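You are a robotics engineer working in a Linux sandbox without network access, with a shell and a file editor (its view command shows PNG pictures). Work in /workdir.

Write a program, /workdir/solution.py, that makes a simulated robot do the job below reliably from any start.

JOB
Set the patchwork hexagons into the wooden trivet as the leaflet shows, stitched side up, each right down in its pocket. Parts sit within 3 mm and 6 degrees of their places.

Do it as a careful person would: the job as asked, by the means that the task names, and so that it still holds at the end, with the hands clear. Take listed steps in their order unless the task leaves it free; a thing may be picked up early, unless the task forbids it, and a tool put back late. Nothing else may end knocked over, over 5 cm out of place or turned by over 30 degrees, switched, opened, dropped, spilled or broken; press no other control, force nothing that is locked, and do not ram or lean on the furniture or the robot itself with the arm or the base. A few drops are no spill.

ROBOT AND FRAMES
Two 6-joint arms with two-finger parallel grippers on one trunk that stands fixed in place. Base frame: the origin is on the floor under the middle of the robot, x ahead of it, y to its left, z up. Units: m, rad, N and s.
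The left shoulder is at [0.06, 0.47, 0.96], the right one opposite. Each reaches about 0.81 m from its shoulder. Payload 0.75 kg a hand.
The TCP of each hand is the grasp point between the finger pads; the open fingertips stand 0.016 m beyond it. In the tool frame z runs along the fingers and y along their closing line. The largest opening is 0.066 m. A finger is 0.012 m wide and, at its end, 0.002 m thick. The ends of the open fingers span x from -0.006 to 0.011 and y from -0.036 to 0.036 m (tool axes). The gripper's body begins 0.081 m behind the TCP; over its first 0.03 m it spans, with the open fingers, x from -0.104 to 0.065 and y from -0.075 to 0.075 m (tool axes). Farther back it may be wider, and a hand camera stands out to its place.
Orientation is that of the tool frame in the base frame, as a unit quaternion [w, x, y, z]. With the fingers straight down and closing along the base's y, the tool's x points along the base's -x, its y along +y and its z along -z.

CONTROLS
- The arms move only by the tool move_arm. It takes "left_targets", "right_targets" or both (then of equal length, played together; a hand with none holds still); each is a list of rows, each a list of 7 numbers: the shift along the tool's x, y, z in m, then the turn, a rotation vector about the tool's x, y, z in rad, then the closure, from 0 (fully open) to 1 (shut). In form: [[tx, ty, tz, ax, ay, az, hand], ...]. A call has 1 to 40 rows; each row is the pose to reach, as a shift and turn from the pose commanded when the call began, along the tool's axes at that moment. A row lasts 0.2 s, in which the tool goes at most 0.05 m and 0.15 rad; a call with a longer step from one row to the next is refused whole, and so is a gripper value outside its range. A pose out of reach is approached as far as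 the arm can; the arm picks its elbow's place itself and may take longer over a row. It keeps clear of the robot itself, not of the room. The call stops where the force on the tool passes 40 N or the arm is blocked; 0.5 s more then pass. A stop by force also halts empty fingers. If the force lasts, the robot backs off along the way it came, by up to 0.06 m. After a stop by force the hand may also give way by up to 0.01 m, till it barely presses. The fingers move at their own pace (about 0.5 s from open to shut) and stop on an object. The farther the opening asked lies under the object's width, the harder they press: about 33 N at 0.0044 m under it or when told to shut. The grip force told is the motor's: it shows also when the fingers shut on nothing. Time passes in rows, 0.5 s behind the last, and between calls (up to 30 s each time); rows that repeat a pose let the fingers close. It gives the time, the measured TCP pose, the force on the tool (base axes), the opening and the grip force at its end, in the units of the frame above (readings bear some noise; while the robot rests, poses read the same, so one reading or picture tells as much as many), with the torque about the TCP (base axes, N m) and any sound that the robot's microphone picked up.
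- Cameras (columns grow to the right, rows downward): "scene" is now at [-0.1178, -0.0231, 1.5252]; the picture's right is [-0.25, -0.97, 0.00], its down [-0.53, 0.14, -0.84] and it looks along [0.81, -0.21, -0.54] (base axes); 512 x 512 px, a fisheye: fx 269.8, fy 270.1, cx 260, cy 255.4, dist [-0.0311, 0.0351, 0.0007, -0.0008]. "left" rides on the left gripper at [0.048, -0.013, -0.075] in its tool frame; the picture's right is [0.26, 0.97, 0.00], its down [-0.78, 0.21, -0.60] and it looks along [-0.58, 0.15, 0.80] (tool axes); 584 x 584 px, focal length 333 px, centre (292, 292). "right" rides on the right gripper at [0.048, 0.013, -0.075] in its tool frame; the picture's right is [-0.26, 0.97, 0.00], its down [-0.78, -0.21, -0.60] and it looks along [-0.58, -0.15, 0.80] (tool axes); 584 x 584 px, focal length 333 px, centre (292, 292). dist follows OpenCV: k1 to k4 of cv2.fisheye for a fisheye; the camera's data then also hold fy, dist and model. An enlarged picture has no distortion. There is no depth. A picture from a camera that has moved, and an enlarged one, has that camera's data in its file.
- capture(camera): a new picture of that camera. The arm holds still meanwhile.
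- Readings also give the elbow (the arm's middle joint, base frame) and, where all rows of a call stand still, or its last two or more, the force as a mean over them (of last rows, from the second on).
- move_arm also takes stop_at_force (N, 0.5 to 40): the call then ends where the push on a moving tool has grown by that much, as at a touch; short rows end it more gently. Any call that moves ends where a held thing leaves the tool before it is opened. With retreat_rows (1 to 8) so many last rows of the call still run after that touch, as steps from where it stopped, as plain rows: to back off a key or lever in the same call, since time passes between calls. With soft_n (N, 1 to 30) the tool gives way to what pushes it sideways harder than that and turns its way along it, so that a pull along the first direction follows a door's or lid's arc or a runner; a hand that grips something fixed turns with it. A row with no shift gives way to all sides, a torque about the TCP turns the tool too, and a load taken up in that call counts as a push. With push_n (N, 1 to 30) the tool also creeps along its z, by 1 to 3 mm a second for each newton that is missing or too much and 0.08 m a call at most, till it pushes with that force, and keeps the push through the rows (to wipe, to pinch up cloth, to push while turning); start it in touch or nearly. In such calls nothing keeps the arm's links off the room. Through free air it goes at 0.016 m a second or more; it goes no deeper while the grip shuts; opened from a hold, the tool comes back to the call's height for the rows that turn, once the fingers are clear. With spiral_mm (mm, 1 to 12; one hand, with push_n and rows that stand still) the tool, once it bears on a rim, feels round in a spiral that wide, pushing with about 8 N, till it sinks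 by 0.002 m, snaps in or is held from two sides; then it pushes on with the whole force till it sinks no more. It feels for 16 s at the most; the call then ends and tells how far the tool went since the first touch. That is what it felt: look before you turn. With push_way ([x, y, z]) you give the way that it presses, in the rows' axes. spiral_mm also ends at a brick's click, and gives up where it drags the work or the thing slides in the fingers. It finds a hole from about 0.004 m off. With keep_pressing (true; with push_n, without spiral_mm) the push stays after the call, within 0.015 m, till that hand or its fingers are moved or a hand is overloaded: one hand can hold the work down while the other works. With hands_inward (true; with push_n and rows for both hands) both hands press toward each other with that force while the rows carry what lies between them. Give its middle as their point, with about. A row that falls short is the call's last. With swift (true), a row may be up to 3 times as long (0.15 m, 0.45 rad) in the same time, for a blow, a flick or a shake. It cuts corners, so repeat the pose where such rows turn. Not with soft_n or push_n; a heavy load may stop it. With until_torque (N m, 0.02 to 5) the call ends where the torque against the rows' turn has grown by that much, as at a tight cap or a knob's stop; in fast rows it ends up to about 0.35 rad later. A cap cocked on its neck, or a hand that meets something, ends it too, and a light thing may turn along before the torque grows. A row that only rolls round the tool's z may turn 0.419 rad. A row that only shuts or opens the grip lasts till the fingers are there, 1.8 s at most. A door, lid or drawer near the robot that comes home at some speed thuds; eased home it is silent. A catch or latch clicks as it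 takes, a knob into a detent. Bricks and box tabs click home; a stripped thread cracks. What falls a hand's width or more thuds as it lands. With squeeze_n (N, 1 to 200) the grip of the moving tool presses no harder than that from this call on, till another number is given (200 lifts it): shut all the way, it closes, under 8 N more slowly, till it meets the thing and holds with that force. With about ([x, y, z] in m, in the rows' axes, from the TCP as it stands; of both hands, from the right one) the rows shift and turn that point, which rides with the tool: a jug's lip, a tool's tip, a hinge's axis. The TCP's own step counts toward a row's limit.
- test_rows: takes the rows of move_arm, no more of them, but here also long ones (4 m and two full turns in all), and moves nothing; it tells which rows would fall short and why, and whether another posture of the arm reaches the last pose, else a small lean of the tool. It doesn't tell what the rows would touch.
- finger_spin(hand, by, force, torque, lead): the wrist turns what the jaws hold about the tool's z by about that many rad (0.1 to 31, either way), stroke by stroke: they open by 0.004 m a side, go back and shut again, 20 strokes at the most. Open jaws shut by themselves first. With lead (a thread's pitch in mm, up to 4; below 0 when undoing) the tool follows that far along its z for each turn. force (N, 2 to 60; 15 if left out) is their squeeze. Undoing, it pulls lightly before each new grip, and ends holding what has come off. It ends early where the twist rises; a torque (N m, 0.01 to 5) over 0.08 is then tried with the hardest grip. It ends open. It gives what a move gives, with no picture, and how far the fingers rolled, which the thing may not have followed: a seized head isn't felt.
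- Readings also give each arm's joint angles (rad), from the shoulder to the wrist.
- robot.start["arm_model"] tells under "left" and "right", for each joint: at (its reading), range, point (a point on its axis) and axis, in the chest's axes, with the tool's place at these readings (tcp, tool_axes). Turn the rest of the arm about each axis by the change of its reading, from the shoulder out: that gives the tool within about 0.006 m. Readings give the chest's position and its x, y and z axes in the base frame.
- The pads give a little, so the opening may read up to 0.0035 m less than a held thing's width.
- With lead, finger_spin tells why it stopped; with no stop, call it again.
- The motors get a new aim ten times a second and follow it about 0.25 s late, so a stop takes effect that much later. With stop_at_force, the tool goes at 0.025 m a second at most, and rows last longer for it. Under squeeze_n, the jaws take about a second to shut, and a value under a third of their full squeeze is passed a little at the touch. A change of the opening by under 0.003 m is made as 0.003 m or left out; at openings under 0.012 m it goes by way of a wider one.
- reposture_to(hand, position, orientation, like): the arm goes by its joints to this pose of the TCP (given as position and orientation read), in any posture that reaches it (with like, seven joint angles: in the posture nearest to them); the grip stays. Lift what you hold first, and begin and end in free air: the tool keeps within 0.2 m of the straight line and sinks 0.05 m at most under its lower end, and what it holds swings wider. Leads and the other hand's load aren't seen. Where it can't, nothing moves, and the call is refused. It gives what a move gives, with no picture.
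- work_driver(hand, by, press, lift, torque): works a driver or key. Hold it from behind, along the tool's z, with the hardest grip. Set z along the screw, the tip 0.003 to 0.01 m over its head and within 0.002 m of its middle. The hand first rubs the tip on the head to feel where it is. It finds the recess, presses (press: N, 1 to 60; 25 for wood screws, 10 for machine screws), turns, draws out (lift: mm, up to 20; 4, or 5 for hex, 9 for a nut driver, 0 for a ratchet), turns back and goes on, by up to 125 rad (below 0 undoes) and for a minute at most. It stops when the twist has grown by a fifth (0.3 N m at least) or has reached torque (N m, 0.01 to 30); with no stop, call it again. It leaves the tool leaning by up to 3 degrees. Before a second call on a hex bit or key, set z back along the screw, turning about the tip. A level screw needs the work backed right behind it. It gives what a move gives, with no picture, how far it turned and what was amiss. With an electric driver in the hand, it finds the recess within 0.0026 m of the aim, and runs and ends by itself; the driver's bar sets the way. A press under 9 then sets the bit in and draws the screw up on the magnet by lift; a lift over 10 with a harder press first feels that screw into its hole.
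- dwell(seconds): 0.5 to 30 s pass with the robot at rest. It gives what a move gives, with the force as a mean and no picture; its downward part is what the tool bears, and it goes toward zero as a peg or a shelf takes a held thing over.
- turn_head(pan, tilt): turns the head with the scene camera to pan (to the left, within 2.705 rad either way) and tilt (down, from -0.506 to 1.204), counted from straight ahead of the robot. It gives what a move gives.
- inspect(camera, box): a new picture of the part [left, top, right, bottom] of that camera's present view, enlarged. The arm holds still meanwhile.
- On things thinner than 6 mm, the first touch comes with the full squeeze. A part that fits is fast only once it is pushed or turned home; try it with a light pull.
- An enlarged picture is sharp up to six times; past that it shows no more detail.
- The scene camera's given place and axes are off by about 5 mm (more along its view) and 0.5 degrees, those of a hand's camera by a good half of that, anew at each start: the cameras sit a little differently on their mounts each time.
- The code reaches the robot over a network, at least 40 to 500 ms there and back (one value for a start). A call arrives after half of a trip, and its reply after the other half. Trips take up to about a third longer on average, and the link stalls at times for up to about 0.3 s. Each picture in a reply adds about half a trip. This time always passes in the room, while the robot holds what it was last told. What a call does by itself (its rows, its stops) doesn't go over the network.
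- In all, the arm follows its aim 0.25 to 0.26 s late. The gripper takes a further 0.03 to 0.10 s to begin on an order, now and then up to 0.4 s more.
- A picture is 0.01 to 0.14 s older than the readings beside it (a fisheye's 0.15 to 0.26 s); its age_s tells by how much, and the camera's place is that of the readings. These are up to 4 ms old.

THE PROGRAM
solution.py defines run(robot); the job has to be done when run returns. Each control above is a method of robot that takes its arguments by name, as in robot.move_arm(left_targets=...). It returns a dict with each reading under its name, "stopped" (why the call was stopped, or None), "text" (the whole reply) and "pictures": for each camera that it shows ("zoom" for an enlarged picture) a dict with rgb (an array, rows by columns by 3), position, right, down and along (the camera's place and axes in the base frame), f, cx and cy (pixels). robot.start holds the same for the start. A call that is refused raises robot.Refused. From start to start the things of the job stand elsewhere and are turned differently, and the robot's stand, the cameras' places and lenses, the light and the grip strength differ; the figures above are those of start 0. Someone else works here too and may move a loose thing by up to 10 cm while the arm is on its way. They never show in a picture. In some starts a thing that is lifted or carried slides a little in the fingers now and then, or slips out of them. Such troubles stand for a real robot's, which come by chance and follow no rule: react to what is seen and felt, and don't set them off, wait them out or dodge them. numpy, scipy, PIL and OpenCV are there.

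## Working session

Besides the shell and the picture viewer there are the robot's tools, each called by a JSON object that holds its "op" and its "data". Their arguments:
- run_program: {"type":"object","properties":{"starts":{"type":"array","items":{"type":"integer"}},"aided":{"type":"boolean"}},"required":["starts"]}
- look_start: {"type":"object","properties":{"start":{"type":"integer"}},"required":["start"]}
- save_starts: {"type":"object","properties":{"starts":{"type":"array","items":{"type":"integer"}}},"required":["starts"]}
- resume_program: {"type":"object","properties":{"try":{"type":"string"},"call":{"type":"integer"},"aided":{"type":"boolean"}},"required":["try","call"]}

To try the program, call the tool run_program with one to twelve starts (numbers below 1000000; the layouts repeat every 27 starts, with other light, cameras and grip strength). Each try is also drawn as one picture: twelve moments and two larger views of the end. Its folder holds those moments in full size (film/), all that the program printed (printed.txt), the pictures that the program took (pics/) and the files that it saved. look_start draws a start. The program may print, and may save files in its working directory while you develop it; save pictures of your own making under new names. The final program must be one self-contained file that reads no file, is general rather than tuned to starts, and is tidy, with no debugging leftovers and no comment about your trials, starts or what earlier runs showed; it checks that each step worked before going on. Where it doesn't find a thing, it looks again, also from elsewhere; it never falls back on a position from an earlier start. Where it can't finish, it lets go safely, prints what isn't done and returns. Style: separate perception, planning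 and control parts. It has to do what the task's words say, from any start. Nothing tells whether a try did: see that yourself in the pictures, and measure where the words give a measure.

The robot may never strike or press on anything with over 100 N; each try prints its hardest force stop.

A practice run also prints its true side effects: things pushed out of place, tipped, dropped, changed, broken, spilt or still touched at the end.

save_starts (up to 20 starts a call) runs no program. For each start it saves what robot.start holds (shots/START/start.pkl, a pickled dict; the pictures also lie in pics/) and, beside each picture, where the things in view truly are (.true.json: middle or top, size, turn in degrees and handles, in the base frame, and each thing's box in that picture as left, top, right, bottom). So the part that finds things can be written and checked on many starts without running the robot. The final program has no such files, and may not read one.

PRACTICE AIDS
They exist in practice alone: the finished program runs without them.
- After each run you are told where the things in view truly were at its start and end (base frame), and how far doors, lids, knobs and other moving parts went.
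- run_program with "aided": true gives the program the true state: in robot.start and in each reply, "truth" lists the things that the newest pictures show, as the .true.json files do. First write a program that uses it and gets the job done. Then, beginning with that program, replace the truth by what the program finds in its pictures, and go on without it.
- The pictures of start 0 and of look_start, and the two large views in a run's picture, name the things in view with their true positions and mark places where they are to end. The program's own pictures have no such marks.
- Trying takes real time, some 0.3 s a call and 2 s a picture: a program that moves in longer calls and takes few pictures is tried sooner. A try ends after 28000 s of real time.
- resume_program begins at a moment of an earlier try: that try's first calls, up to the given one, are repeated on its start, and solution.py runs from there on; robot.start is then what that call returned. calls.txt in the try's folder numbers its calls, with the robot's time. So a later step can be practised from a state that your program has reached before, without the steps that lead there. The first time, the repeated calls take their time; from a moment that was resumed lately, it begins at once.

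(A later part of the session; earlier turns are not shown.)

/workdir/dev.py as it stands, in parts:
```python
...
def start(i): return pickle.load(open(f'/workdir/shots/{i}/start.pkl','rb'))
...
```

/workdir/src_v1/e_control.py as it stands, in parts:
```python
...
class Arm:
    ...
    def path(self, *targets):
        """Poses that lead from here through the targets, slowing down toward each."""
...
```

```bash
cd /workdir; for d in runs/033_start*; do echo "$d dwell: $(grep -c dwell $d/calls.txt)"; done; for s in 19801 21915; do echo == $s; grep -n -B14 -A10 dwell runs/033_start$s/calls.txt | cut -d' ' -f1- | tr '\n' ';'; echo; done; cat > m33.py <<'E'
import glob,re,sys
for d in sorted(glob.glob('runs/033_start*')):
    calls=[l.split() for l in open(d+'/calls.txt')]
    s=''.join({'move_arm':'m','capture':'c','inspect':'I','reposture_to':'R','turn_head':'h','dwell':'D'}[c[3]] for c in calls)
    segs=re.split(r'(?<=I)(?=[^I])',s)
    print(d,len(segs)-1,[(k,g) for k,g in enumerate(segs) if k and (not g.endswith('cmmcRII') or 'D' in g)])
E
python m33.py
```

```text
runs/033_start13500 dwell: 0
runs/033_start14338 dwell: 0
runs/033_start15582 dwell: 0
runs/033_start16555 dwell: 0
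runs/033_start17800 dwell: 0
runs/033_start18935 dwell: 0
runs/033_start19801 dwell: 1
runs/033_start20775 dwell: 0
runs/033_start21915 dwell: 1
runs/033_start23052 dwell: 0
runs/033_start23971 dwell: 0
runs/033_start25106 dwell: 0
== 19801
215-215 322.4 s move_arm;216-216 323.7 s move_arm;217-217 325.2 s move_arm;218-218 326.7 s move_arm;219-219 328.9 s move_arm;220-220 329.1 s capture;221-221 331.0 s move_arm;222-222 333.7 s move_arm;223-223 333.9 s capture;224-224 336.2 s move_arm;225-225 336.3 s capture;226-226 340.2 s move_arm;227-227 340.4 s capture;228-228 342.0 s move_arm;229:229 343.6 s dwell;230-230 345.5 s move_arm;231-231 345.7 s capture;232-232 348.4 s reposture_to;233-233 348.5 s inspect;234-234 349.6 s inspect;235-235 352.8 s reposture_to;236-236 352.9 s capture;237-237 355.1 s move_arm;238-238 355.3 s capture;239-239 357.0 s move_arm;
== 21915
331-331 450.9 s move_arm;332-332 451.0 s capture;333-333 452.6 s move_arm;334-334 453.9 s move_arm;335-335 455.9 s move_arm;336-336 456.0 s capture;337-337 458.0 s move_arm;338-338 461.6 s move_arm;339-339 461.7 s capture;340-340 464.5 s move_arm;341-341 464.5 s capture;342-342 468.5 s move_arm;343-343 468.6 s capture;344-344 470.1 s move_arm;345:345 471.7 s dwell;346-346 473.7 s move_arm;347-347 473.7 s capture;348-348 476.7 s reposture_to;349-349 476.8 s inspect;350-350 477.4 s inspect;
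runs/033_start13500 16 [(4, 'RcmcmmmcmmcmmmmRII'), (7, 'RcmcmmmcmmcmmmmmRII')]
runs/033_start14338 17 [(1, 'RcmcmmmcmmcmcmcmmcmII'), (2, 'RcmcmmmcmmmmmcmmcmmmmRII'), (10, 'RcRRcmcmmmcmmmmmmcmmmmmmcmmcmmmmRII'), (12, 'RcmcmmmcmmcmmmmRII')]
runs/033_start15582 15 [(4, 'RcmcmmmcmmcmmmmRII')]
runs/033_start16555 18 [(4, 'RcmcmmmcmmcmmmmRII'), (6, 'RcmcmmmcmmcmmI'), (8, 'RcmcmmmcmmcmmmmmRII'), (11, 'RcmcmRII')]
runs/033_start17800 15 [(12, 'RcRRcmcmRII')]
runs/033_start18935 16 [(4, 'RcmcmmmcmmmmmcmmmmmcmmcmmmmRII'), (7, 'RcmcmmmmcmmcmmmmRII')]
runs/033_start19801 15 [(4, 'RcmcmmmmcmmcmmmmmRII'), (10, 'RcmcmmmcmmmmmcmmcmcmcmDmcRII')]
runs/033_start20775 15 [(4, 'RcmcmmmcmmcmmmmmmRII')]
runs/033_start21915 16 [(4, 'RcmcmmmcmmcmmmmRII'), (10, 'RcmcmRII'), (16, 'RcmcmmmcmmcmcmcmDmcRII')]
runs/033_start23052 14 []
runs/033_start23971 15 [(3, 'RcRII')]
runs/033_start25106 15 [(4, 'RcmcmmmmcmmcmmmmRII')]
```

```bash
cd /workdir; cat > m33c.py <<'E'
import glob,os,cv2,numpy as np,json,re,sys
def segs(run):
    ps=sorted(p for p in glob.glob(f'runs/{run}/pics/*.png') if not os.path.basename(p).startswith('000') and 'scene' not in p)
    out=[[]];prev=None
    for p in ps:
        z='zoom' in p
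        if not z and prev: out.append([])
        out[-1].append(p);prev=z
    return out
def row(ps,tag,n=5,size=390):
    ims=[]
    for p in ps+[None]*(n-len(ps)):
        im=np.zeros((size,size,3),np.uint8) if p is None else cv2.resize(cv2.imread(p),(size,size),interpolation=cv2.INTER_AREA)
        if p: cv2.putText(im,f'{tag} '+os.path.basename(p),(5,20),0,0.6,(0,0,255),2)
        ims.append(im)
    return np.hstack(ims)
if __name__=='__main__':
    rows=[]
    S=segs('033_start19801'); rows.append(row(S[10][-6:-2]+S[10][-1:],19801))
    S=segs('033_start21915'); rows.append(row(S[16][-6:-2]+S[16][-1:],21915))
    S=segs('033_start16555'); rows.append(row([S[5][-2]]+S[6][-3:]+S[7][:1],16555))
    cv2.imwrite('stop33.png',np.vstack(rows))
E
python m33c.py
```

```text
(no output)
```

View /workdir/stop33.png

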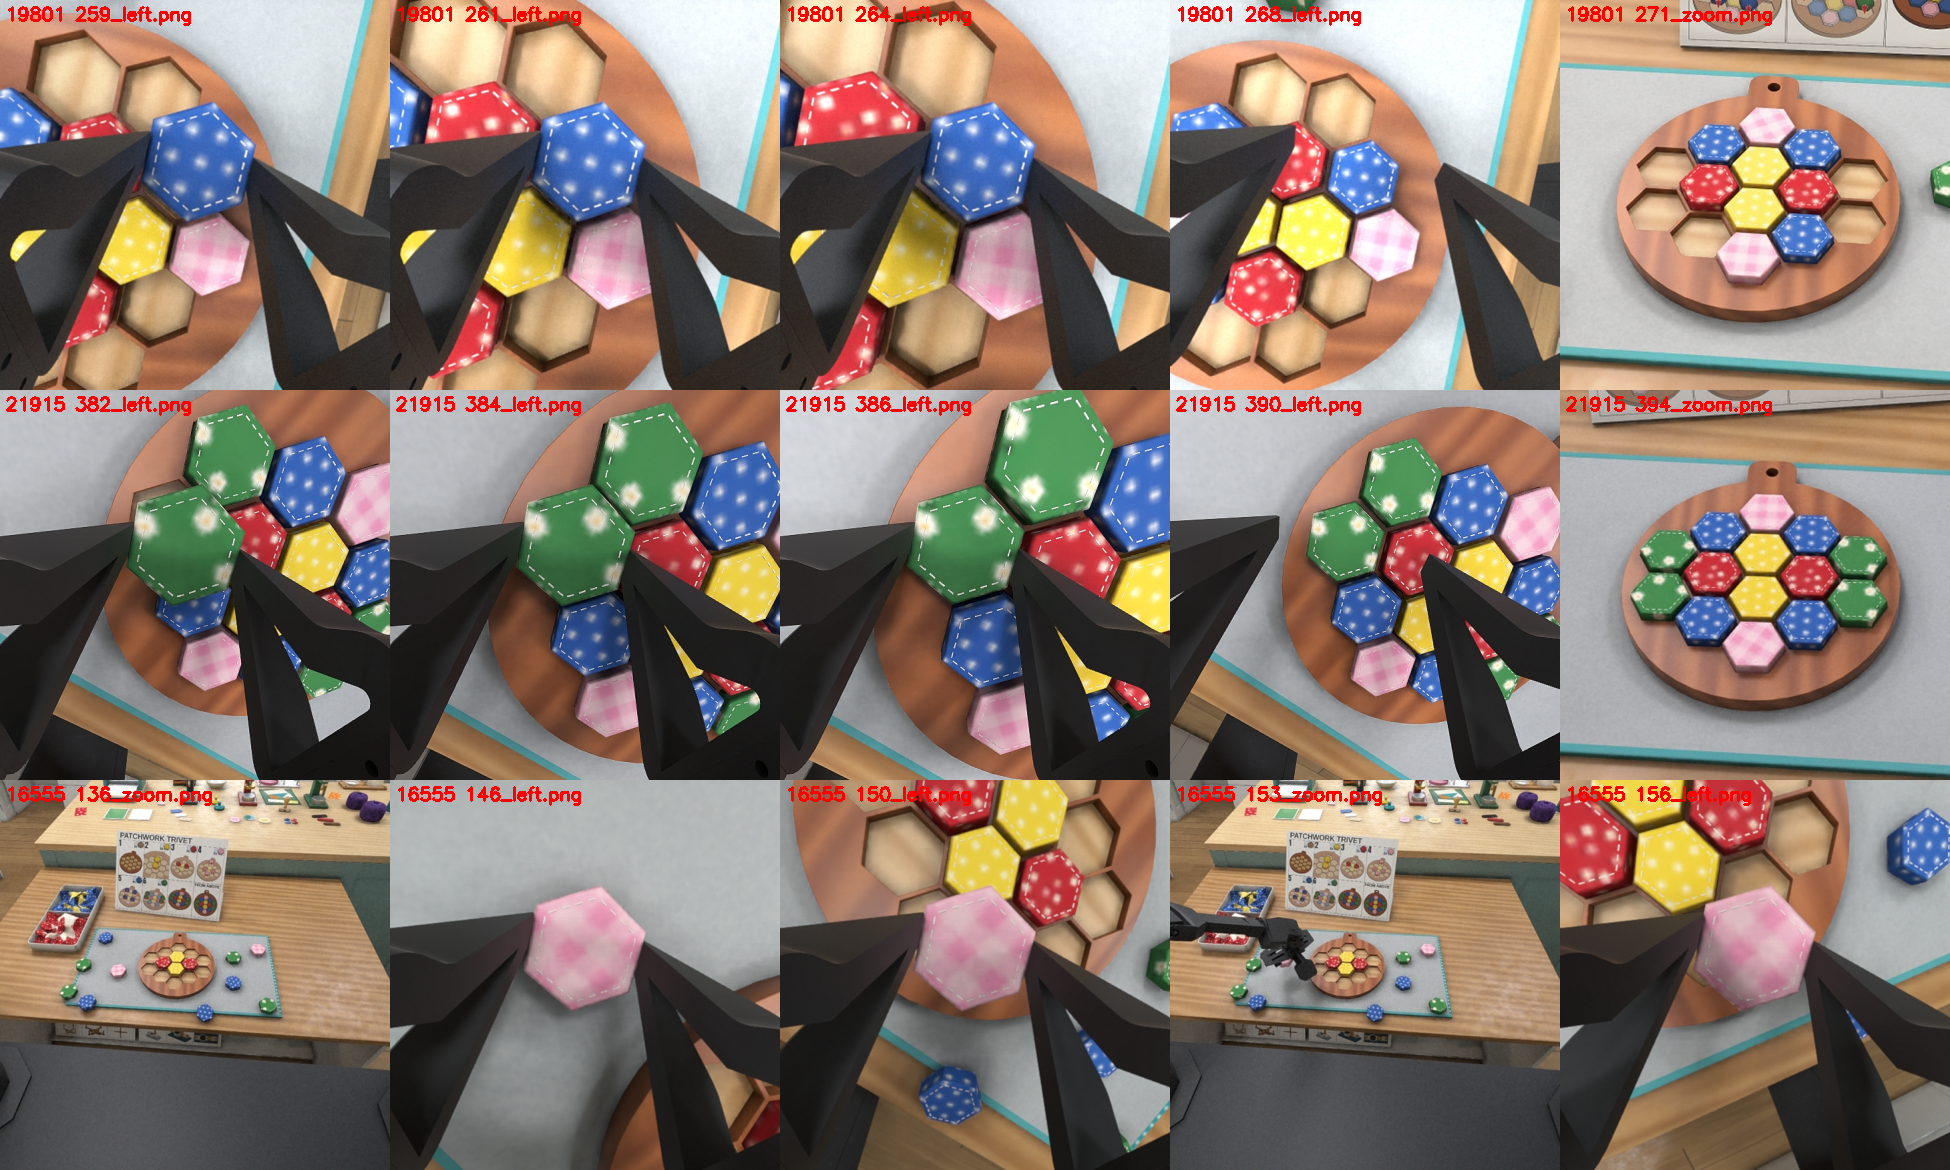

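```bash
cd /workdir; cmp solution.py final_v7.py && cat > solution.py <<'E'
def run(robot):
    print(robot.start["stopped"])
    print(robot.start["text"])
    print(robot.dwell(seconds=1)["text"])
E
echo ok
```

```text
ok
```

{"op": "resume_program", "data": {"try": "033_start19801", "call": 228}}

```text
start 19801: the program ran to its end; ended at 344 s after 1 calls; force stops 1, the hardest at 40 N; side effects: none; picture: runs/034_start19801/film.png
truly, at the start (base frame, m): trivet base middle [0.52, 0.1, 0.756], turned -90.0 degrees; yellow hexagon middle [0.554, 0.287, 0.756], turned 118.0 degrees; yellow hexagon middle [0.637, 0.287, 0.756], turned 105.0 degrees; red hexagon middle [0.512, -0.172, 0.756], turned 123.0 degrees; red hexagon middle [0.649, -0.076, 0.756], turned 176.0 degrees; pink hexagon middle [0.605, -0.177, 0.756], turned -147.0 degrees; pink hexagon middle [0.47, 0.287, 0.756], turned 103.0 degrees; blue hexagon middle [0.595, 0.372, 0.756], turned 107.0 degrees; blue hexagon middle [0.364, -0.074, 0.756], turned -23.0 degrees; blue hexagon middle [0.387, 0.287, 0.756], turned 136.0 degrees; blue hexagon middle [0.47, -0.087, 0.756], turned 100.0 degrees; green hexagon middle [0.512, 0.372, 0.756], turned 138.0 degrees; green hexagon middle [0.523, -0.286, 0.749], turned -71.0 degrees; green hexagon middle [0.405, 0.387, 0.756], turned -119.0 degrees; green hexagon middle [0.539, -0.078, 0.756], turned -172.0 degrees; trivet parts board middle [0.512, 0.1, 0.744], turned -90.0 degrees
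truly, at the end (base frame, m): trivet base middle [0.521, 0.099, 0.756], turned -90.0 degrees; yellow hexagon middle [0.533, 0.099, 0.766], turned 90.0 degrees; yellow hexagon middle [0.483, 0.099, 0.766], turned 90.0 degrees; red hexagon middle [0.509, 0.055, 0.766], turned 150.0 degrees; pink hexagon middle [0.433, 0.099, 0.766], turned -91.0 degrees; pink hexagon middle [0.583, 0.098, 0.766], turned 30.0 degrees; blue hexagon middle [0.558, 0.142, 0.766], turned 89.0 degrees; blue hexagon middle [0.559, 0.055, 0.766], turned -30.0 degrees; blue hexagon middle [0.387, 0.287, 0.756], turned 136.0 degrees; blue hexagon middle [0.458, 0.056, 0.766], turned 90.0 degrees; green hexagon middle [0.512, 0.372, 0.756], turned 138.0 degrees; green hexagon middle [0.523, -0.286, 0.749], turned -71.0 degrees; green hexagon middle [0.405, 0.387, 0.756], turned -119.0 degrees; green hexagon middle [0.539, -0.078, 0.756], turned -172.0 degrees; trivet parts board middle [0.512, 0.1, 0.744], turned -90.0 degrees; patchwork trivet leaflet middle [0.819, -0.005, 0.873], turned -89.0 degrees
stopped in row 3 (left hand): the force on the tool passed its limit at 40 N (the readings are from after the stop); the commanded pose is now the measured one
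t: 342.0
left_position: [0.4547, 0.0636, 0.786]
left_orientation: [0.206, 0.69, -0.663, 0.204]
left_contact_force: [-1.5, 1.9, 0.5]
left_mean force: [-6.57, 6.03, 8.22]
left_wrist_torque: [-0.04, 0.02, -0.04]
left_opening: 0.0491
left_finger_force: 0.1
left_joint angles: [0.644, 0.775, 0.0, 1.443, 0.764, 0.688, 1.707]
left_elbow: [0.262, 0.318, 1.133]
right_position: [0.2809, -0.5902, 1.0014]
right_orientation: [0.001, 0.247, 0.969, -0.003]
right_contact_force: [0.6, 0.4, 0.1]
right_mean force: [0.42, 0.8, -0.39]
right_wrist_torque: [-0.02, 0.0, 0.0]
right_opening: 0.066
right_finger_force: 0.2
right_joint angles: [-0.494, -0.337, 0.0, 2.114, -0.005, 1.361, 0.005]
right_elbow: [0.0219, -0.45, 1.2631]
left joints allow a turn about the tool's z of: [4.712, -1.222]
chest position: [0.0001, -0.0001, 0.96]
chest axes: [[1.0, 0.0, 0.0], [0.0, 1.0, 0.0], [0.0, 0.0, 1.0]]
head pan, tilt: [0.07, 0.801]
stops so far: 1, the hardest at 40 N
stopped in row 3 (left hand): the force on the tool passed its limit at 40 N (the readings are from after the stop); the commanded pose is now the measured one
t: 343.6
left_position: [0.4549, 0.0636, 0.786]
left_orientation: [0.206, 0.69, -0.663, 0.204]
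left_contact_force: [0.2, 0.4, -0.1]
left_mean force: [-0.08, 0.25, 0.14]
left_wrist_torque: [0.0, 0.02, -0.06]
left_opening: 0.0491
left_finger_force: 0.1
left_joint angles: [0.644, 0.775, 0.0, 1.443, 0.764, 0.686, 1.707]
left_elbow: [0.262, 0.318, 1.133]
right_position: [0.2809, -0.5902, 1.0014]
right_orientation: [0.001, 0.247, 0.969, -0.003]
right_contact_force: [-0.6, 0.2, -0.8]
right_mean force: [0.07, 0.14, -0.11]
right_wrist_torque: [0.01, -0.01, 0.0]
right_opening: 0.066
right_finger_force: 0.0
right_joint angles: [-0.494, -0.337, 0.0, 2.114, -0.005, 1.361, 0.005]
right_elbow: [0.0219, -0.45, 1.2631]
chest position: [0.0001, -0.0001, 0.96]
chest axes: [[1.0, 0.0, 0.0], [0.0, 1.0, 0.0], [0.0, 0.0, 1.0]]
head pan, tilt: [0.07, 0.801]
stops so far: 1, the hardest at 40 N
```

{"op": "resume_program", "data": {"try": "033_start21915", "call": 344}}

```text
start 21915: the program ran to its end; ended at 472 s after 1 calls; force stops 1, the hardest at 40 N; side effects: hx is still touched; picture: runs/035_start21915/film.png
truly, at the start (base frame, m): trivet base middle [0.47, 0.1, 0.756], turned -90.0 degrees; yellow hexagon middle [0.504, 0.287, 0.756], turned 118.0 degrees; yellow hexagon middle [0.62, 0.315, 0.756], turned -99.0 degrees; red hexagon middle [0.462, -0.172, 0.756], turned 123.0 degrees; red hexagon middle [0.587, -0.087, 0.756], turned 124.0 degrees; pink hexagon middle [0.536, -0.196, 0.756], turned 89.0 degrees; pink hexagon middle [0.42, 0.287, 0.756], turned 103.0 degrees; blue hexagon middle [0.551, 0.389, 0.756], turned 107.0 degrees; blue hexagon middle [0.308, -0.093, 0.756], turned -147.0 degrees; blue hexagon middle [0.3, 0.283, 0.756], turned -39.0 degrees; blue hexagon middle [0.424, -0.072, 0.756], turned -117.0 degrees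; green hexagon middle [0.457, 0.412, 0.756], turned -14.0 degrees; green hexagon middle [0.365, -0.2, 0.756], turned 101.0 degrees; green hexagon middle [0.328, 0.381, 0.756], turned 133.0 degrees; green hexagon middle [0.504, -0.087, 0.756], turned 98.0 degrees; trivet parts board middle [0.462, 0.1, 0.744], turned -90.0 degrees
truly, at the end (base frame, m): trivet base middle [0.477, 0.099, 0.756], turned -89.0 degrees; yellow hexagon middle [0.438, 0.098, 0.766], turned 91.0 degrees; yellow hexagon middle [0.488, 0.1, 0.766], turned -149.0 degrees; red hexagon middle [0.465, 0.055, 0.766], turned 151.0 degrees; pink hexagon middle [0.388, 0.097, 0.766], turned 152.0 degrees; pink hexagon middle [0.538, 0.101, 0.766], turned 91.0 degrees; blue hexagon middle [0.414, 0.054, 0.766], turned 91.0 degrees; blue hexagon middle [0.512, 0.143, 0.766], turned -149.0 degrees; blue hexagon middle [0.413, 0.141, 0.766], turned -29.0 degrees; blue hexagon middle [0.514, 0.057, 0.766], turned -88.0 degrees; green hexagon middle [0.487, 0.186, 0.766], turned -29.0 degrees; green hexagon middle [0.44, 0.011, 0.766], turned 91.0 degrees; green hexagon middle [0.436, 0.185, 0.767], turned 151.0 degrees; green hexagon middle [0.491, 0.013, 0.766], turned 91.0 degrees; trivet parts board middle [0.462, 0.1, 0.744], turned -90.0 degrees; patchwork trivet leaflet middle [0.808, 0.11, 0.873], turned -81.0 degrees
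stopped in row 2 (left hand): the force on the tool passed its limit at 40 N (the readings are from after the stop); the commanded pose is now the measured one
t: 470.1
left_position: [0.4313, 0.1898, 0.7847]
left_orientation: [-0.052, 0.945, 0.276, 0.165]
left_contact_force: [0.5, -0.9, 0.1]
left_wrist_torque: [-0.06, -0.01, -0.03]
left_opening: 0.0493
left_finger_force: 0.1
left_joint angles: [0.791, 0.616, 0.0, 1.676, -0.469, 0.838, -1.468]
left_elbow: [0.216, 0.3119, 1.1701]
right_position: [0.2818, -0.5896, 1.0001]
right_orientation: [0.004, 0.25, 0.968, 0.001]
right_contact_force: [0.8, -1.2, -0.1]
right_wrist_torque: [0.0, 0.03, -0.03]
right_opening: 0.066
right_finger_force: 0.1
right_joint angles: [-0.497, -0.335, 0.0, 2.117, 0.003, 1.354, 0.005]
right_elbow: [0.023, -0.4501, 1.2631]
left joints allow a turn about the tool's z of: [1.571, -4.538]
chest position: [-0.0, -0.0, 0.9602]
chest axes: [[1.0, 0.0, 0.0], [0.0, 1.0, 0.0], [0.0, 0.0, 1.0]]
head pan, tilt: [0.07, 0.799]
stops so far: 1, the hardest at 40 N
stopped in row 2 (left hand): the force on the tool passed its limit at 40 N (the readings are from after the stop); the commanded pose is now the measured one
t: 471.7
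left_position: [0.4313, 0.1899, 0.7846]
left_orientation: [-0.052, 0.945, 0.276, 0.165]
left_contact_force: [0.4, -0.9, 0.1]
left_mean force: [0.63, -0.73, -0.07]
left_wrist_torque: [0.0, 0.02, -0.04]
left_opening: 0.0493
left_finger_force: 0.2
left_joint angles: [0.791, 0.616, 0.0, 1.676, -0.469, 0.838, -1.468]
left_elbow: [0.216, 0.3119, 1.1701]
right_position: [0.2818, -0.5896, 1.0]
right_orientation: [0.004, 0.25, 0.968, 0.001]
right_contact_force: [0.1, -0.4, 0.4]
right_mean force: [0.93, -0.57, 0.36]
right_wrist_torque: [0.04, 0.05, 0.01]
right_opening: 0.066
right_finger_force: 0.0
right_joint angles: [-0.497, -0.335, 0.0, 2.117, 0.003, 1.354, 0.005]
right_elbow: [0.023, -0.4501, 1.2631]
chest position: [-0.0, -0.0, 0.9602]
chest axes: [[1.0, 0.0, 0.0], [0.0, 1.0, 0.0], [0.0, 0.0, 1.0]]
head pan, tilt: [0.07, 0.799]
stops so far: 1, the hardest at 40 N
```

```bash
cd /workdir; cp final_v7.py solution.py; cmp solution.py final_v7.py && echo restored
```

```text
restored
```

```bash
cd /workdir; cmp solution.py final_v7.py && cmp solution.py runs/033_start13500/solution.py && echo "final file in place"; wc -l solution.py; ls runs | tail -4
```

```text
final file in place
1508 solution.py
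033_start23971
033_start25106
034_start19801
035_start21915
```

{"op": "run_program", "data": {"starts": [26133,27268,28403]}}

```text
start 26133: the program ran to its end; ended at 1088 s after 655 calls; force stops 0; side effects: none; picture: runs/036_start26133/film.png
truly, at the start (base frame, m): trivet base middle [0.57, 0.05, 0.756], turned -90.0 degrees; yellow hexagon middle [0.604, 0.237, 0.756], turned 118.0 degrees; yellow hexagon middle [0.717, 0.229, 0.756], turned -139.0 degrees; red hexagon middle [0.562, -0.222, 0.756], turned 123.0 degrees; red hexagon middle [0.687, -0.137, 0.756], turned 124.0 degrees; pink hexagon middle [0.672, -0.288, 0.753], turned 46.0 degrees; pink hexagon middle [0.52, 0.237, 0.756], turned 103.0 degrees; blue hexagon middle [0.645, 0.322, 0.756], turned 107.0 degrees; blue hexagon middle [0.429, -0.134, 0.756], turned -45.0 degrees; blue hexagon middle [0.437, 0.237, 0.756], turned 136.0 degrees; blue hexagon middle [0.52, -0.137, 0.756], turned 100.0 degrees; green hexagon middle [0.562, 0.322, 0.756], turned 138.0 degrees; green hexagon middle [0.479, -0.222, 0.756], turned 98.0 degrees; green hexagon middle [0.483, 0.342, 0.756], turned 11.0 degrees; green hexagon middle [0.604, -0.137, 0.756], turned 98.0 degrees; trivet parts board middle [0.562, 0.05, 0.744], turned -90.0 degrees
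truly, at the end (base frame, m): trivet base middle [0.569, 0.05, 0.756], turned -90.0 degrees; yellow hexagon middle [0.532, 0.05, 0.766], turned 90.0 degrees; yellow hexagon middle [0.581, 0.051, 0.766], turned -150.0 degrees; red hexagon middle [0.556, 0.007, 0.766], turned 149.0 degrees; red hexagon middle [0.687, -0.137, 0.756], turned 124.0 degrees; pink hexagon middle [0.672, -0.288, 0.753], turned 47.0 degrees; pink hexagon middle [0.52, 0.237, 0.756], turned 103.0 degrees; blue hexagon middle [0.645, 0.322, 0.756], turned 107.0 degrees; blue hexagon middle [0.429, -0.134, 0.756], turned -45.0 degrees; blue hexagon middle [0.437, 0.237, 0.756], turned 136.0 degrees; blue hexagon middle [0.52, -0.137, 0.756], turned 100.0 degrees; green hexagon middle [0.562, 0.322, 0.756], turned 138.0 degrees; green hexagon middle [0.479, -0.222, 0.756], turned 98.0 degrees; green hexagon middle [0.483, 0.342, 0.756], turned 11.0 degrees; green hexagon middle [0.604, -0.137, 0.756], turned 98.0 degrees
Not done. Hexagons not set: red, pink, pink, blue, blue, blue, blue, green, green, green, green

start 27268: the program ran to its end; ended at 614 s after 378 calls; force stops 0; side effects: none; picture: runs/036_start27268/film.png
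truly, at the start (base frame, m): trivet base middle [0.52, 0.1, 0.756], turned -90.0 degrees; yellow hexagon middle [0.554, 0.287, 0.756], turned 118.0 degrees; yellow hexagon middle [0.668, 0.277, 0.756], turned -113.0 degrees; red hexagon middle [0.512, -0.172, 0.756], turned 123.0 degrees; red hexagon middle [0.637, -0.087, 0.756], turned 124.0 degrees; pink hexagon middle [0.524, -0.315, 0.749], turned 104.0 degrees; pink hexagon middle [0.47, 0.287, 0.756], turned 103.0 degrees; blue hexagon middle [0.595, 0.372, 0.756], turned 107.0 degrees; blue hexagon middle [0.387, -0.087, 0.756], turned 145.0 degrees; blue hexagon middle [0.387, 0.287, 0.756], turned 136.0 degrees; blue hexagon middle [0.47, -0.087, 0.756], turned 100.0 degrees; green hexagon middle [0.512, 0.372, 0.756], turned 138.0 degrees; green hexagon middle [0.415, -0.214, 0.756], turned -165.0 degrees; green hexagon middle [0.429, 0.372, 0.756], turned 127.0 degrees; green hexagon middle [0.554, -0.087, 0.756], turned 98.0 degrees; trivet parts board middle [0.512, 0.1, 0.744], turned -90.0 degrees
truly, at the end (base frame, m): trivet base middle [0.521, 0.098, 0.756], turned -92.0 degrees; yellow hexagon middle [0.533, 0.098, 0.766], turned 88.0 degrees; yellow hexagon middle [0.483, 0.1, 0.766], turned -92.0 degrees; red hexagon middle [0.507, 0.056, 0.766], turned 148.0 degrees; red hexagon middle [0.51, 0.142, 0.766], turned 149.0 degrees; pink hexagon middle [0.433, 0.102, 0.766], turned 148.0 degrees; pink hexagon middle [0.583, 0.096, 0.766], turned 28.0 degrees; blue hexagon middle [0.557, 0.054, 0.766], turned 28.0 degrees; blue hexagon middle [0.46, 0.144, 0.766], turned 149.0 degrees; blue hexagon middle [0.457, 0.057, 0.766], turned 148.0 degrees; blue hexagon middle [0.56, 0.14, 0.766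], turned 88.0 degrees; green hexagon middle [0.53, 0.012, 0.766], turned 88.0 degrees; green hexagon middle [0.537, 0.185, 0.766], turned -92.0 degrees; green hexagon middle [0.486, 0.186, 0.766], turned 148.0 degrees; green hexagon middle [0.48, 0.013, 0.766], turned 88.0 degrees; red napkin middle [0.645, 0.524, 0.762], its own corners [[0.556, 0.609, 0.759], [0.555, 0.444, 0.744], [0.724, 0.443, 0.771], [0.72, 0.609, 0.779]], 42% lying open
Done: all hexagons sit in their pockets.

start 28403: the program ran to its end; ended at 581 s after 330 calls; force stops 0; side effects: none; picture: runs/036_start28403/film.png
truly, at the start (base frame, m): trivet base middle [0.522, 0.036, 0.756], turned -89.0 degrees; yellow hexagon middle [0.539, 0.221, 0.756], turned -3.0 degrees; yellow hexagon middle [0.635, 0.225, 0.756], turned 106.0 degrees; red hexagon middle [0.519, -0.236, 0.756], turned 124.0 degrees; red hexagon middle [0.642, -0.149, 0.756], turned 125.0 degrees; pink hexagon middle [0.606, -0.286, 0.756], turned -158.0 degrees; pink hexagon middle [0.468, 0.222, 0.756], turned 104.0 degrees; blue hexagon middle [0.592, 0.309, 0.756], turned 108.0 degrees; blue hexagon middle [0.386, -0.177, 0.756], turned 51.0 degrees; blue hexagon middle [0.385, 0.22, 0.756], turned 137.0 degrees; blue hexagon middle [0.491, -0.132, 0.756], turned 83.0 degrees; green hexagon middle [0.509, 0.308, 0.756], turned 139.0 degrees; green hexagon middle [0.418, -0.266, 0.756], turned 172.0 degrees; green hexagon middle [0.426, 0.306, 0.756], turned 128.0 degrees; green hexagon middle [0.559, -0.151, 0.756], turned 99.0 degrees; trivet parts board middle [0.514, 0.036, 0.744], turned -89.0 degrees
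truly, at the end (base frame, m): trivet base middle [0.524, 0.037, 0.756], turned -89.0 degrees; yellow hexagon middle [0.536, 0.037, 0.766], turned -29.0 degrees; yellow hexagon middle [0.486, 0.036, 0.766], turned 91.0 degrees; red hexagon middle [0.512, -0.007, 0.766], turned 151.0 degrees; red hexagon middle [0.511, 0.079, 0.766], turned 151.0 degrees; pink hexagon middle [0.437, 0.036, 0.766], turned -89.0 degrees; pink hexagon middle [0.586, 0.038, 0.766], turned 31.0 degrees; blue hexagon middle [0.461, 0.079, 0.766], turned 91.0 degrees; blue hexagon middle [0.562, -0.006, 0.766], turned 91.0 degrees; blue hexagon middle [0.561, 0.08, 0.766], turned 151.0 degrees; blue hexagon middle [0.462, -0.008, 0.766], turned 91.0 degrees; green hexagon middle [0.535, 0.124, 0.766], turned 151.0 degrees; green hexagon middle [0.488, -0.051, 0.766], turned 151.0 degrees; green hexagon middle [0.485, 0.123, 0.766], turned 151.0 degrees; green hexagon middle [0.538, -0.05, 0.766], turned 91.0 degrees; red napkin middle [0.645, 0.474, 0.762], its own corners [[0.556, 0.559, 0.759], [0.555, 0.394, 0.744], [0.724, 0.393, 0.771], [0.72, 0.559, 0.779]], 42% lying open
Done: all hexagons sit in their pockets.
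```

```bash
cd /workdir; cat runs/036_start26133/printed.txt; cat > m36.py <<'E'
import glob,re,sys
d='runs/036_start26133'
calls=[l.split() for l in open(d+'/calls.txt')]
s=''.join({'move_arm':'m','capture':'c','inspect':'I','reposture_to':'R','turn_head':'h','dwell':'D'}[c[3]] for c in calls)
n=0
for k,g in enumerate(re.split(r'(?<=I)(?=[^I])',s)):
    print(k,n+1,g); n+=len(g)
E
python m36.py; ls; ls src
```

```text
Not done. Hexagons not set: red, pink, pink, blue, blue, blue, blue, green, green, green, green
0 1 RRhcI
1 6 RcmcmmmmcmmcmcmcmmcRII
2 28 RcmcmmmmcmmmmmcmmmmmcmmcmcmcmmcRII
3 62 RcmcmmmmcmmmmmcmmcmcmcmcmcmcmcmcmcmmcRII
4 102 RcmcmmmRII
5 112 RcmcmmmmRII
6 123 RcmcmmmRII
7 133 RcmcmmRII
8 142 RcmcmmmRII
9 152 RcmcmmRII
10 161 RcmcmmmRII
11 171 RcmcmmRII
12 180 RcmcmmmRII
13 190 RcmcmmmRII
14 200 RcmcmmRII
15 209 RcmcmmmRII
16 219 RcmcmmRII
17 228 RcmcmmRII
18 237 RcmcmmmRII
19 247 RcmcmmmRII
20 257 RcmcmmRII
21 266 RcmcmmmRII
22 276 RcmcmmmRII
23 286 RcmcmmmRII
24 296 RcmcmmmRII
25 306 RcmcmmRII
26 315 RcmcmmmRII
27 325 RcmcmmmmmRII
28 337 RcmcmmmRII
29 347 RcmcmmRII
30 356 RcmcmmmRII
31 366 RcmcmmRII
32 375 RcmcmmmRII
33 385 RcmcmmRII
34 394 RcmcmmmRII
35 404 RcmcmmRII
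36 413 RcmcmmmRII
37 423 RcmcmmmRII
38 433 RcmcmmmRII
39 443 RcmcmmRII
40 452 RcmcmmmRII
41 462 RcmcmmRII
42 471 RcmcmmmRII
43 481 RcmcmmRII
44 490 RcmcmmmRII
45 500 RcmcmmRII
46 509 RcmcmmmRII
47 519 RcmcmmmRII
48 529 RcmcmmmRII
49 539 RcmcmmRII
50 548 RcmcmmmRII
51 558 RcmcmmmmmmRII
52 571 RcmcmmmRII
53 581 RcmcmmRII
54 590 RcmcmmmRII
55 600 RcmcmmRII
56 609 RcmcmmmRII
57 619 RcmcmmmRII
58 629 RcmcmmmRII
59 639 RcmcmmRII
60 648 RcmcmmmR
an1.py
base.py
build.py
ck.py
d1.py
d10.py
d2.py
d3.py
d4.py
d5.py
d6.py
d7.py
d8.py
d9.py
dev.py
devhead.py
e1.py
e2.py
e3.py
e4.py
ed.py
end32_0.png
end32_1.png
ev.py
ev.sh
exp1.py
extra32.png
final_v7.py
fl.py
geo1.py
geo2.py
lag1.py
lg.sh
lint.py
lv.py
m1.py
m2.py
m3.py
m32.py
m32b.py
m32c.py
m33.py
m33c.py
m36.py
m4.py
m5.py
m6.py
m7.py
m8.py
mk13.py
mkres.py
mkset.py
mom.py
mont.py
my
ov.py
p1.py
p2.py
p3.py
p4.py
p5.py
p6.py
p7.py
p8.py
pics
pk.py
pk2.py
runs
set011.pkl
set013.pkl
sh.py
sh2.py
sh3.py
shots
solution.py
src
src_v1
src_v2
src_v3
src_v4
src_v5
src_v5pre
src_v6
src_v7
start0
stat1.py
stitch32.png
stop33.png
t1.py
t10.py
t11.py
t12.py
t2.py
t3.py
t4.py
t5.py
t6.py
t7.py
t8.py
t9.py
x_drop.py
x_drop2.py
x_drop3.py
x_flip.py
x_map.py
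x_stand.py
x_two.py
a_geometry.py
b_vision.py
c_scene.py
d_planning.py
e_control.py
f_job.py
```

View /workdir/runs/036_start26133/film.png

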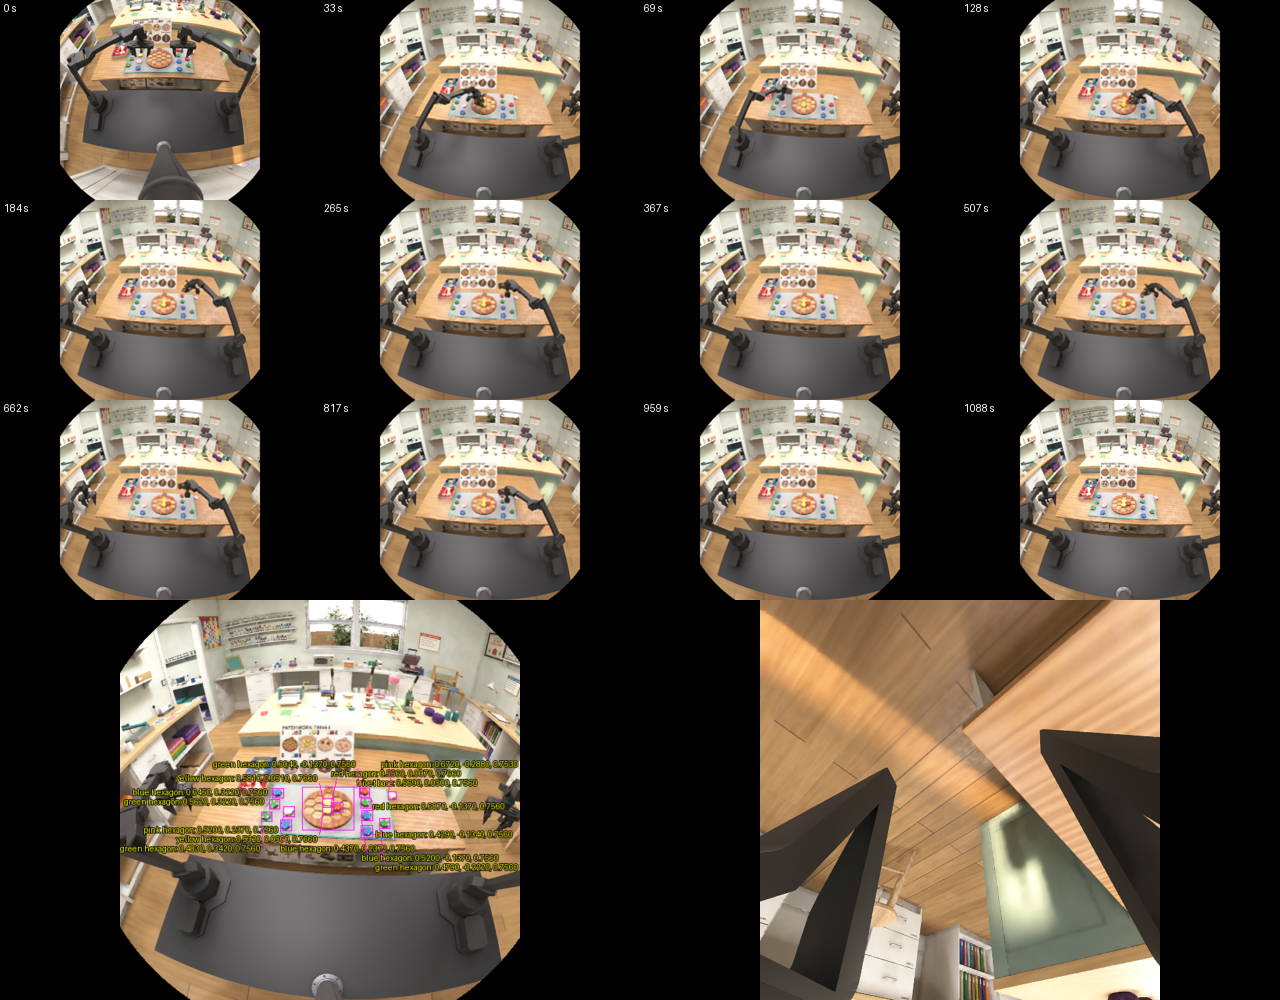

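```bash
cd /workdir; cat > m36b.py <<'E'
from m33c import *
S=segs('036_start26133')
rows=[row(S[3][:5],3),row(S[3][5:10],3),row(S[4][:2]+S[5][:2]+S[7][1:2],'4,5,7'),row(S[27][:2]+S[51][:2]+S[9][1:2],'27,51,9')]
cv2.imwrite('fail36.png',np.vstack(rows))
E
python m36b.py; cat build.py mkres.py devhead.py; cat lg.sh; sed -n 1,80p dev.py
```

```text
import glob,re,sys
final='final' in sys.argv
job=[a for a in sys.argv[1:] if a.endswith('.py')]
files=sorted(glob.glob('/workdir/src/[a-e]_*.py'))+(job or sorted(glob.glob('/workdir/src/[f-z]_*.py')))
s=''.join(open(f).read() for f in files)
if final: s=re.sub(r'(?m)^ *debug\(.*\n','',s)
else: s+='\n\n'+open('/workdir/devhead.py').read()
compile(s,'solution.py','exec'); open('/workdir/solution.py','w').write(s); print(len(s.splitlines()),'lines')
# python mkres.py "filled list" [extra code file] : dev build for resume_program
import sys,subprocess,pickle
subprocess.run(['python','build.py'])
S=pickle.load(open('shots/0/start.pkl','rb'))
s=open('solution.py').read()
s+=f'''
_J=Job.__init__
def _init(self, robot):
    print(sorted(robot.start))
    st=dict(robot.start); st.setdefault("arm_model", {S["arm_model"]!r})
    st["pictures"]={{s:robot.capture(camera=s)["pictures"][s] for s in ("left","right")}}
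    robot.start=st
    _J(self, robot); self.filled={sys.argv[1]}
Job.__init__=_init
'''
for f in sys.argv[2:]: s+=open(f).read()
open('solution.py','w').write(s)
import pickle, time
np.set_printoptions(suppress=True, linewidth=200, precision=3)
DEBUG, SHOTS, T0, COST = [], [0], time.time(), {}
def show6(d): return f"[{d[0]*1e3:5.1f} {d[1]*1e3:5.1f} {d[2]*1e3:5.1f} |{np.degrees(d[3]):5.1f} {np.degrees(d[4]):5.1f} {np.degrees(d[5]):5.1f}]"
def debug(tag, **items):
    DEBUG.append((SHOTS[0], tag, items))
    if tag[:3] != "pre": print(f"#{SHOTS[0]} {tag}", *(f"{k}={round(float(v), 4) if isinstance(v, float) else v}" for k, v in items.items() if k[0] != "_"))
class Spy:
    def __init__(self, robot): self._r, self.start, self.Refused, self.calls, self.truth = robot, robot.start, robot.Refused, 0, robot.start.get("truth")
    def __getattr__(self, name):
        def call(**kw):
            t0 = time.time(); reply = getattr(self._r, name)(**kw); self.calls += 1; COST.setdefault(name, []).append(time.time() - t0)
            SHOTS[0] += len(reply.get("pictures") or {})
            for k in reply:
                if "sound" in k or "left the" in k: debug("SOUND", what=f"{k} {reply[k]}", call=self.calls)
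            DEBUG.append((SHOTS[0], "call", dict(name=name, kw=kw, n=self.calls, reply={k: v for k, v in reply.items() if k != "pictures"})))
            return reply
        return call
_run = run
def run(robot):
    try:
        _run(Spy(robot))
    finally:
        pickle.dump(DEBUG, open("debug.pkl", "wb"))
        print({k: (len(v), round(sum(v))) for k, v in COST.items()})
        print("real", round(time.time() - T0), "cpu", round(time.process_time()), "pictures", SHOTS[0])
    print("\n" * 3000)
#!/bin/bash
# lg.sh RUN from to [exclude-pattern]
grep -v '^$' /workdir/runs/$1/printed.txt | awk -v a=$2 -v b=$3 '/^#/{n=substr($1,2)+0; if(n>=a&&n<=b) print}' | grep -v "${4:-tfit\|mount\| open }" | sed 's/  */ /g; s/side=//; s/miss=//; s/ stop=None//' | cut -c1-${W:-150}
import glob, json, pickle, sys, time
def debug(*a,**k): pass
for _f in sorted(glob.glob('/workdir/src/[a-y]_*.py')): exec(compile(open(_f).read(),_f,'exec'))
np.set_printoptions(suppress=True,linewidth=200,precision=4)
def load(run,name):
    c=json.load(open(f'/workdir/runs/{run}/pics/{name}.json')); c={k:np.array(v) if isinstance(v,list) else v for k,v in c.items()}
    c['rgb']=cv2.imread(f'/workdir/runs/{run}/pics/{name}.png')[:,:,::-1].copy(); return c
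def start(i): return pickle.load(open(f'/workdir/shots/{i}/start.pkl','rb'))
def truth(i):
    th={}
    for c in ['scene','left','right']:
        for t in json.load(open(f'/workdir/shots/{i}/pics/000_{c}.true.json'))['things']: th[(t['name'],tuple(t['centre']))]=t
    return list(th.values())
def draw(pic,lines,k=1,im=None,col=(0,255,0)):
    if im is None: im=cv2.resize(pic.raw[:,:,::-1].astype(np.uint8),None,fx=k,fy=k,interpolation=cv2.INTER_CUBIC)
    for l in lines:
        for u in pic.project(l[0]): cv2.circle(im,tuple((((u+0.5)*k-0.5)*16).round().astype(int)),14,col if l[3]!='stitch' else (255,0,255),-1,cv2.LINE_AA,4)
    return im
def tool_of(rep,side):
    q=rep[side+'_orientation']; return pose(rep[side+'_position'],Rotation.from_quat(np.roll(q,-1)).as_matrix())
def show6(d): return f"[{d[0]*1e3:5.1f} {d[1]*1e3:5.1f} {d[2]*1e3:5.1f} |{np.degrees(d[3]):5.1f} {np.degrees(d[4]):5.1f} {np.degrees(d[5]):5.1f}]"
class Run:
    def __init__(s,name):
        s.name=name; s.D=pickle.load(open(f'/workdir/runs/{name}/debug.pkl','rb'))
        s.files=[f.split('/')[-1][:-4] for f in sorted(glob.glob(f'/workdir/runs/{name}/pics/*.png'),key=lambda f:int(f.split('/')[-1].split('_')[0])) if not f.split('/')[-1].startswith('000')]
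        s.casts={}
    def pic(s,n,frame=None):
        p=Picture(load(s.name,s.files[n-1]))
        if frame is not None: p.pose=frame
        cam=s.files[n-1].split('_')[1]
        if cam not in s.casts:
            s.casts[cam]=ColourCast()
            for f in [f for f in s.files if f.endswith(cam)][:3]: s.casts[cam].gains(Picture(load(s.name,f)))
        p.balance(s.casts[cam].gains(p)); return p
    def find(s,*tags): return [(n,t,d) for n,t,d in s.D if t in tags]
def sheet(ims,cols,size,path='/workdir/my/a.png'):
    ims=[cv2.resize(i,(size,size),interpolation=cv2.INTER_AREA) for i in ims]
    while len(ims)%cols: ims.append(ims[0]*0)
    cv2.imwrite(path,np.vstack([np.hstack(ims[k:k+cols]) for k in range(0,len(ims),cols)]))
```

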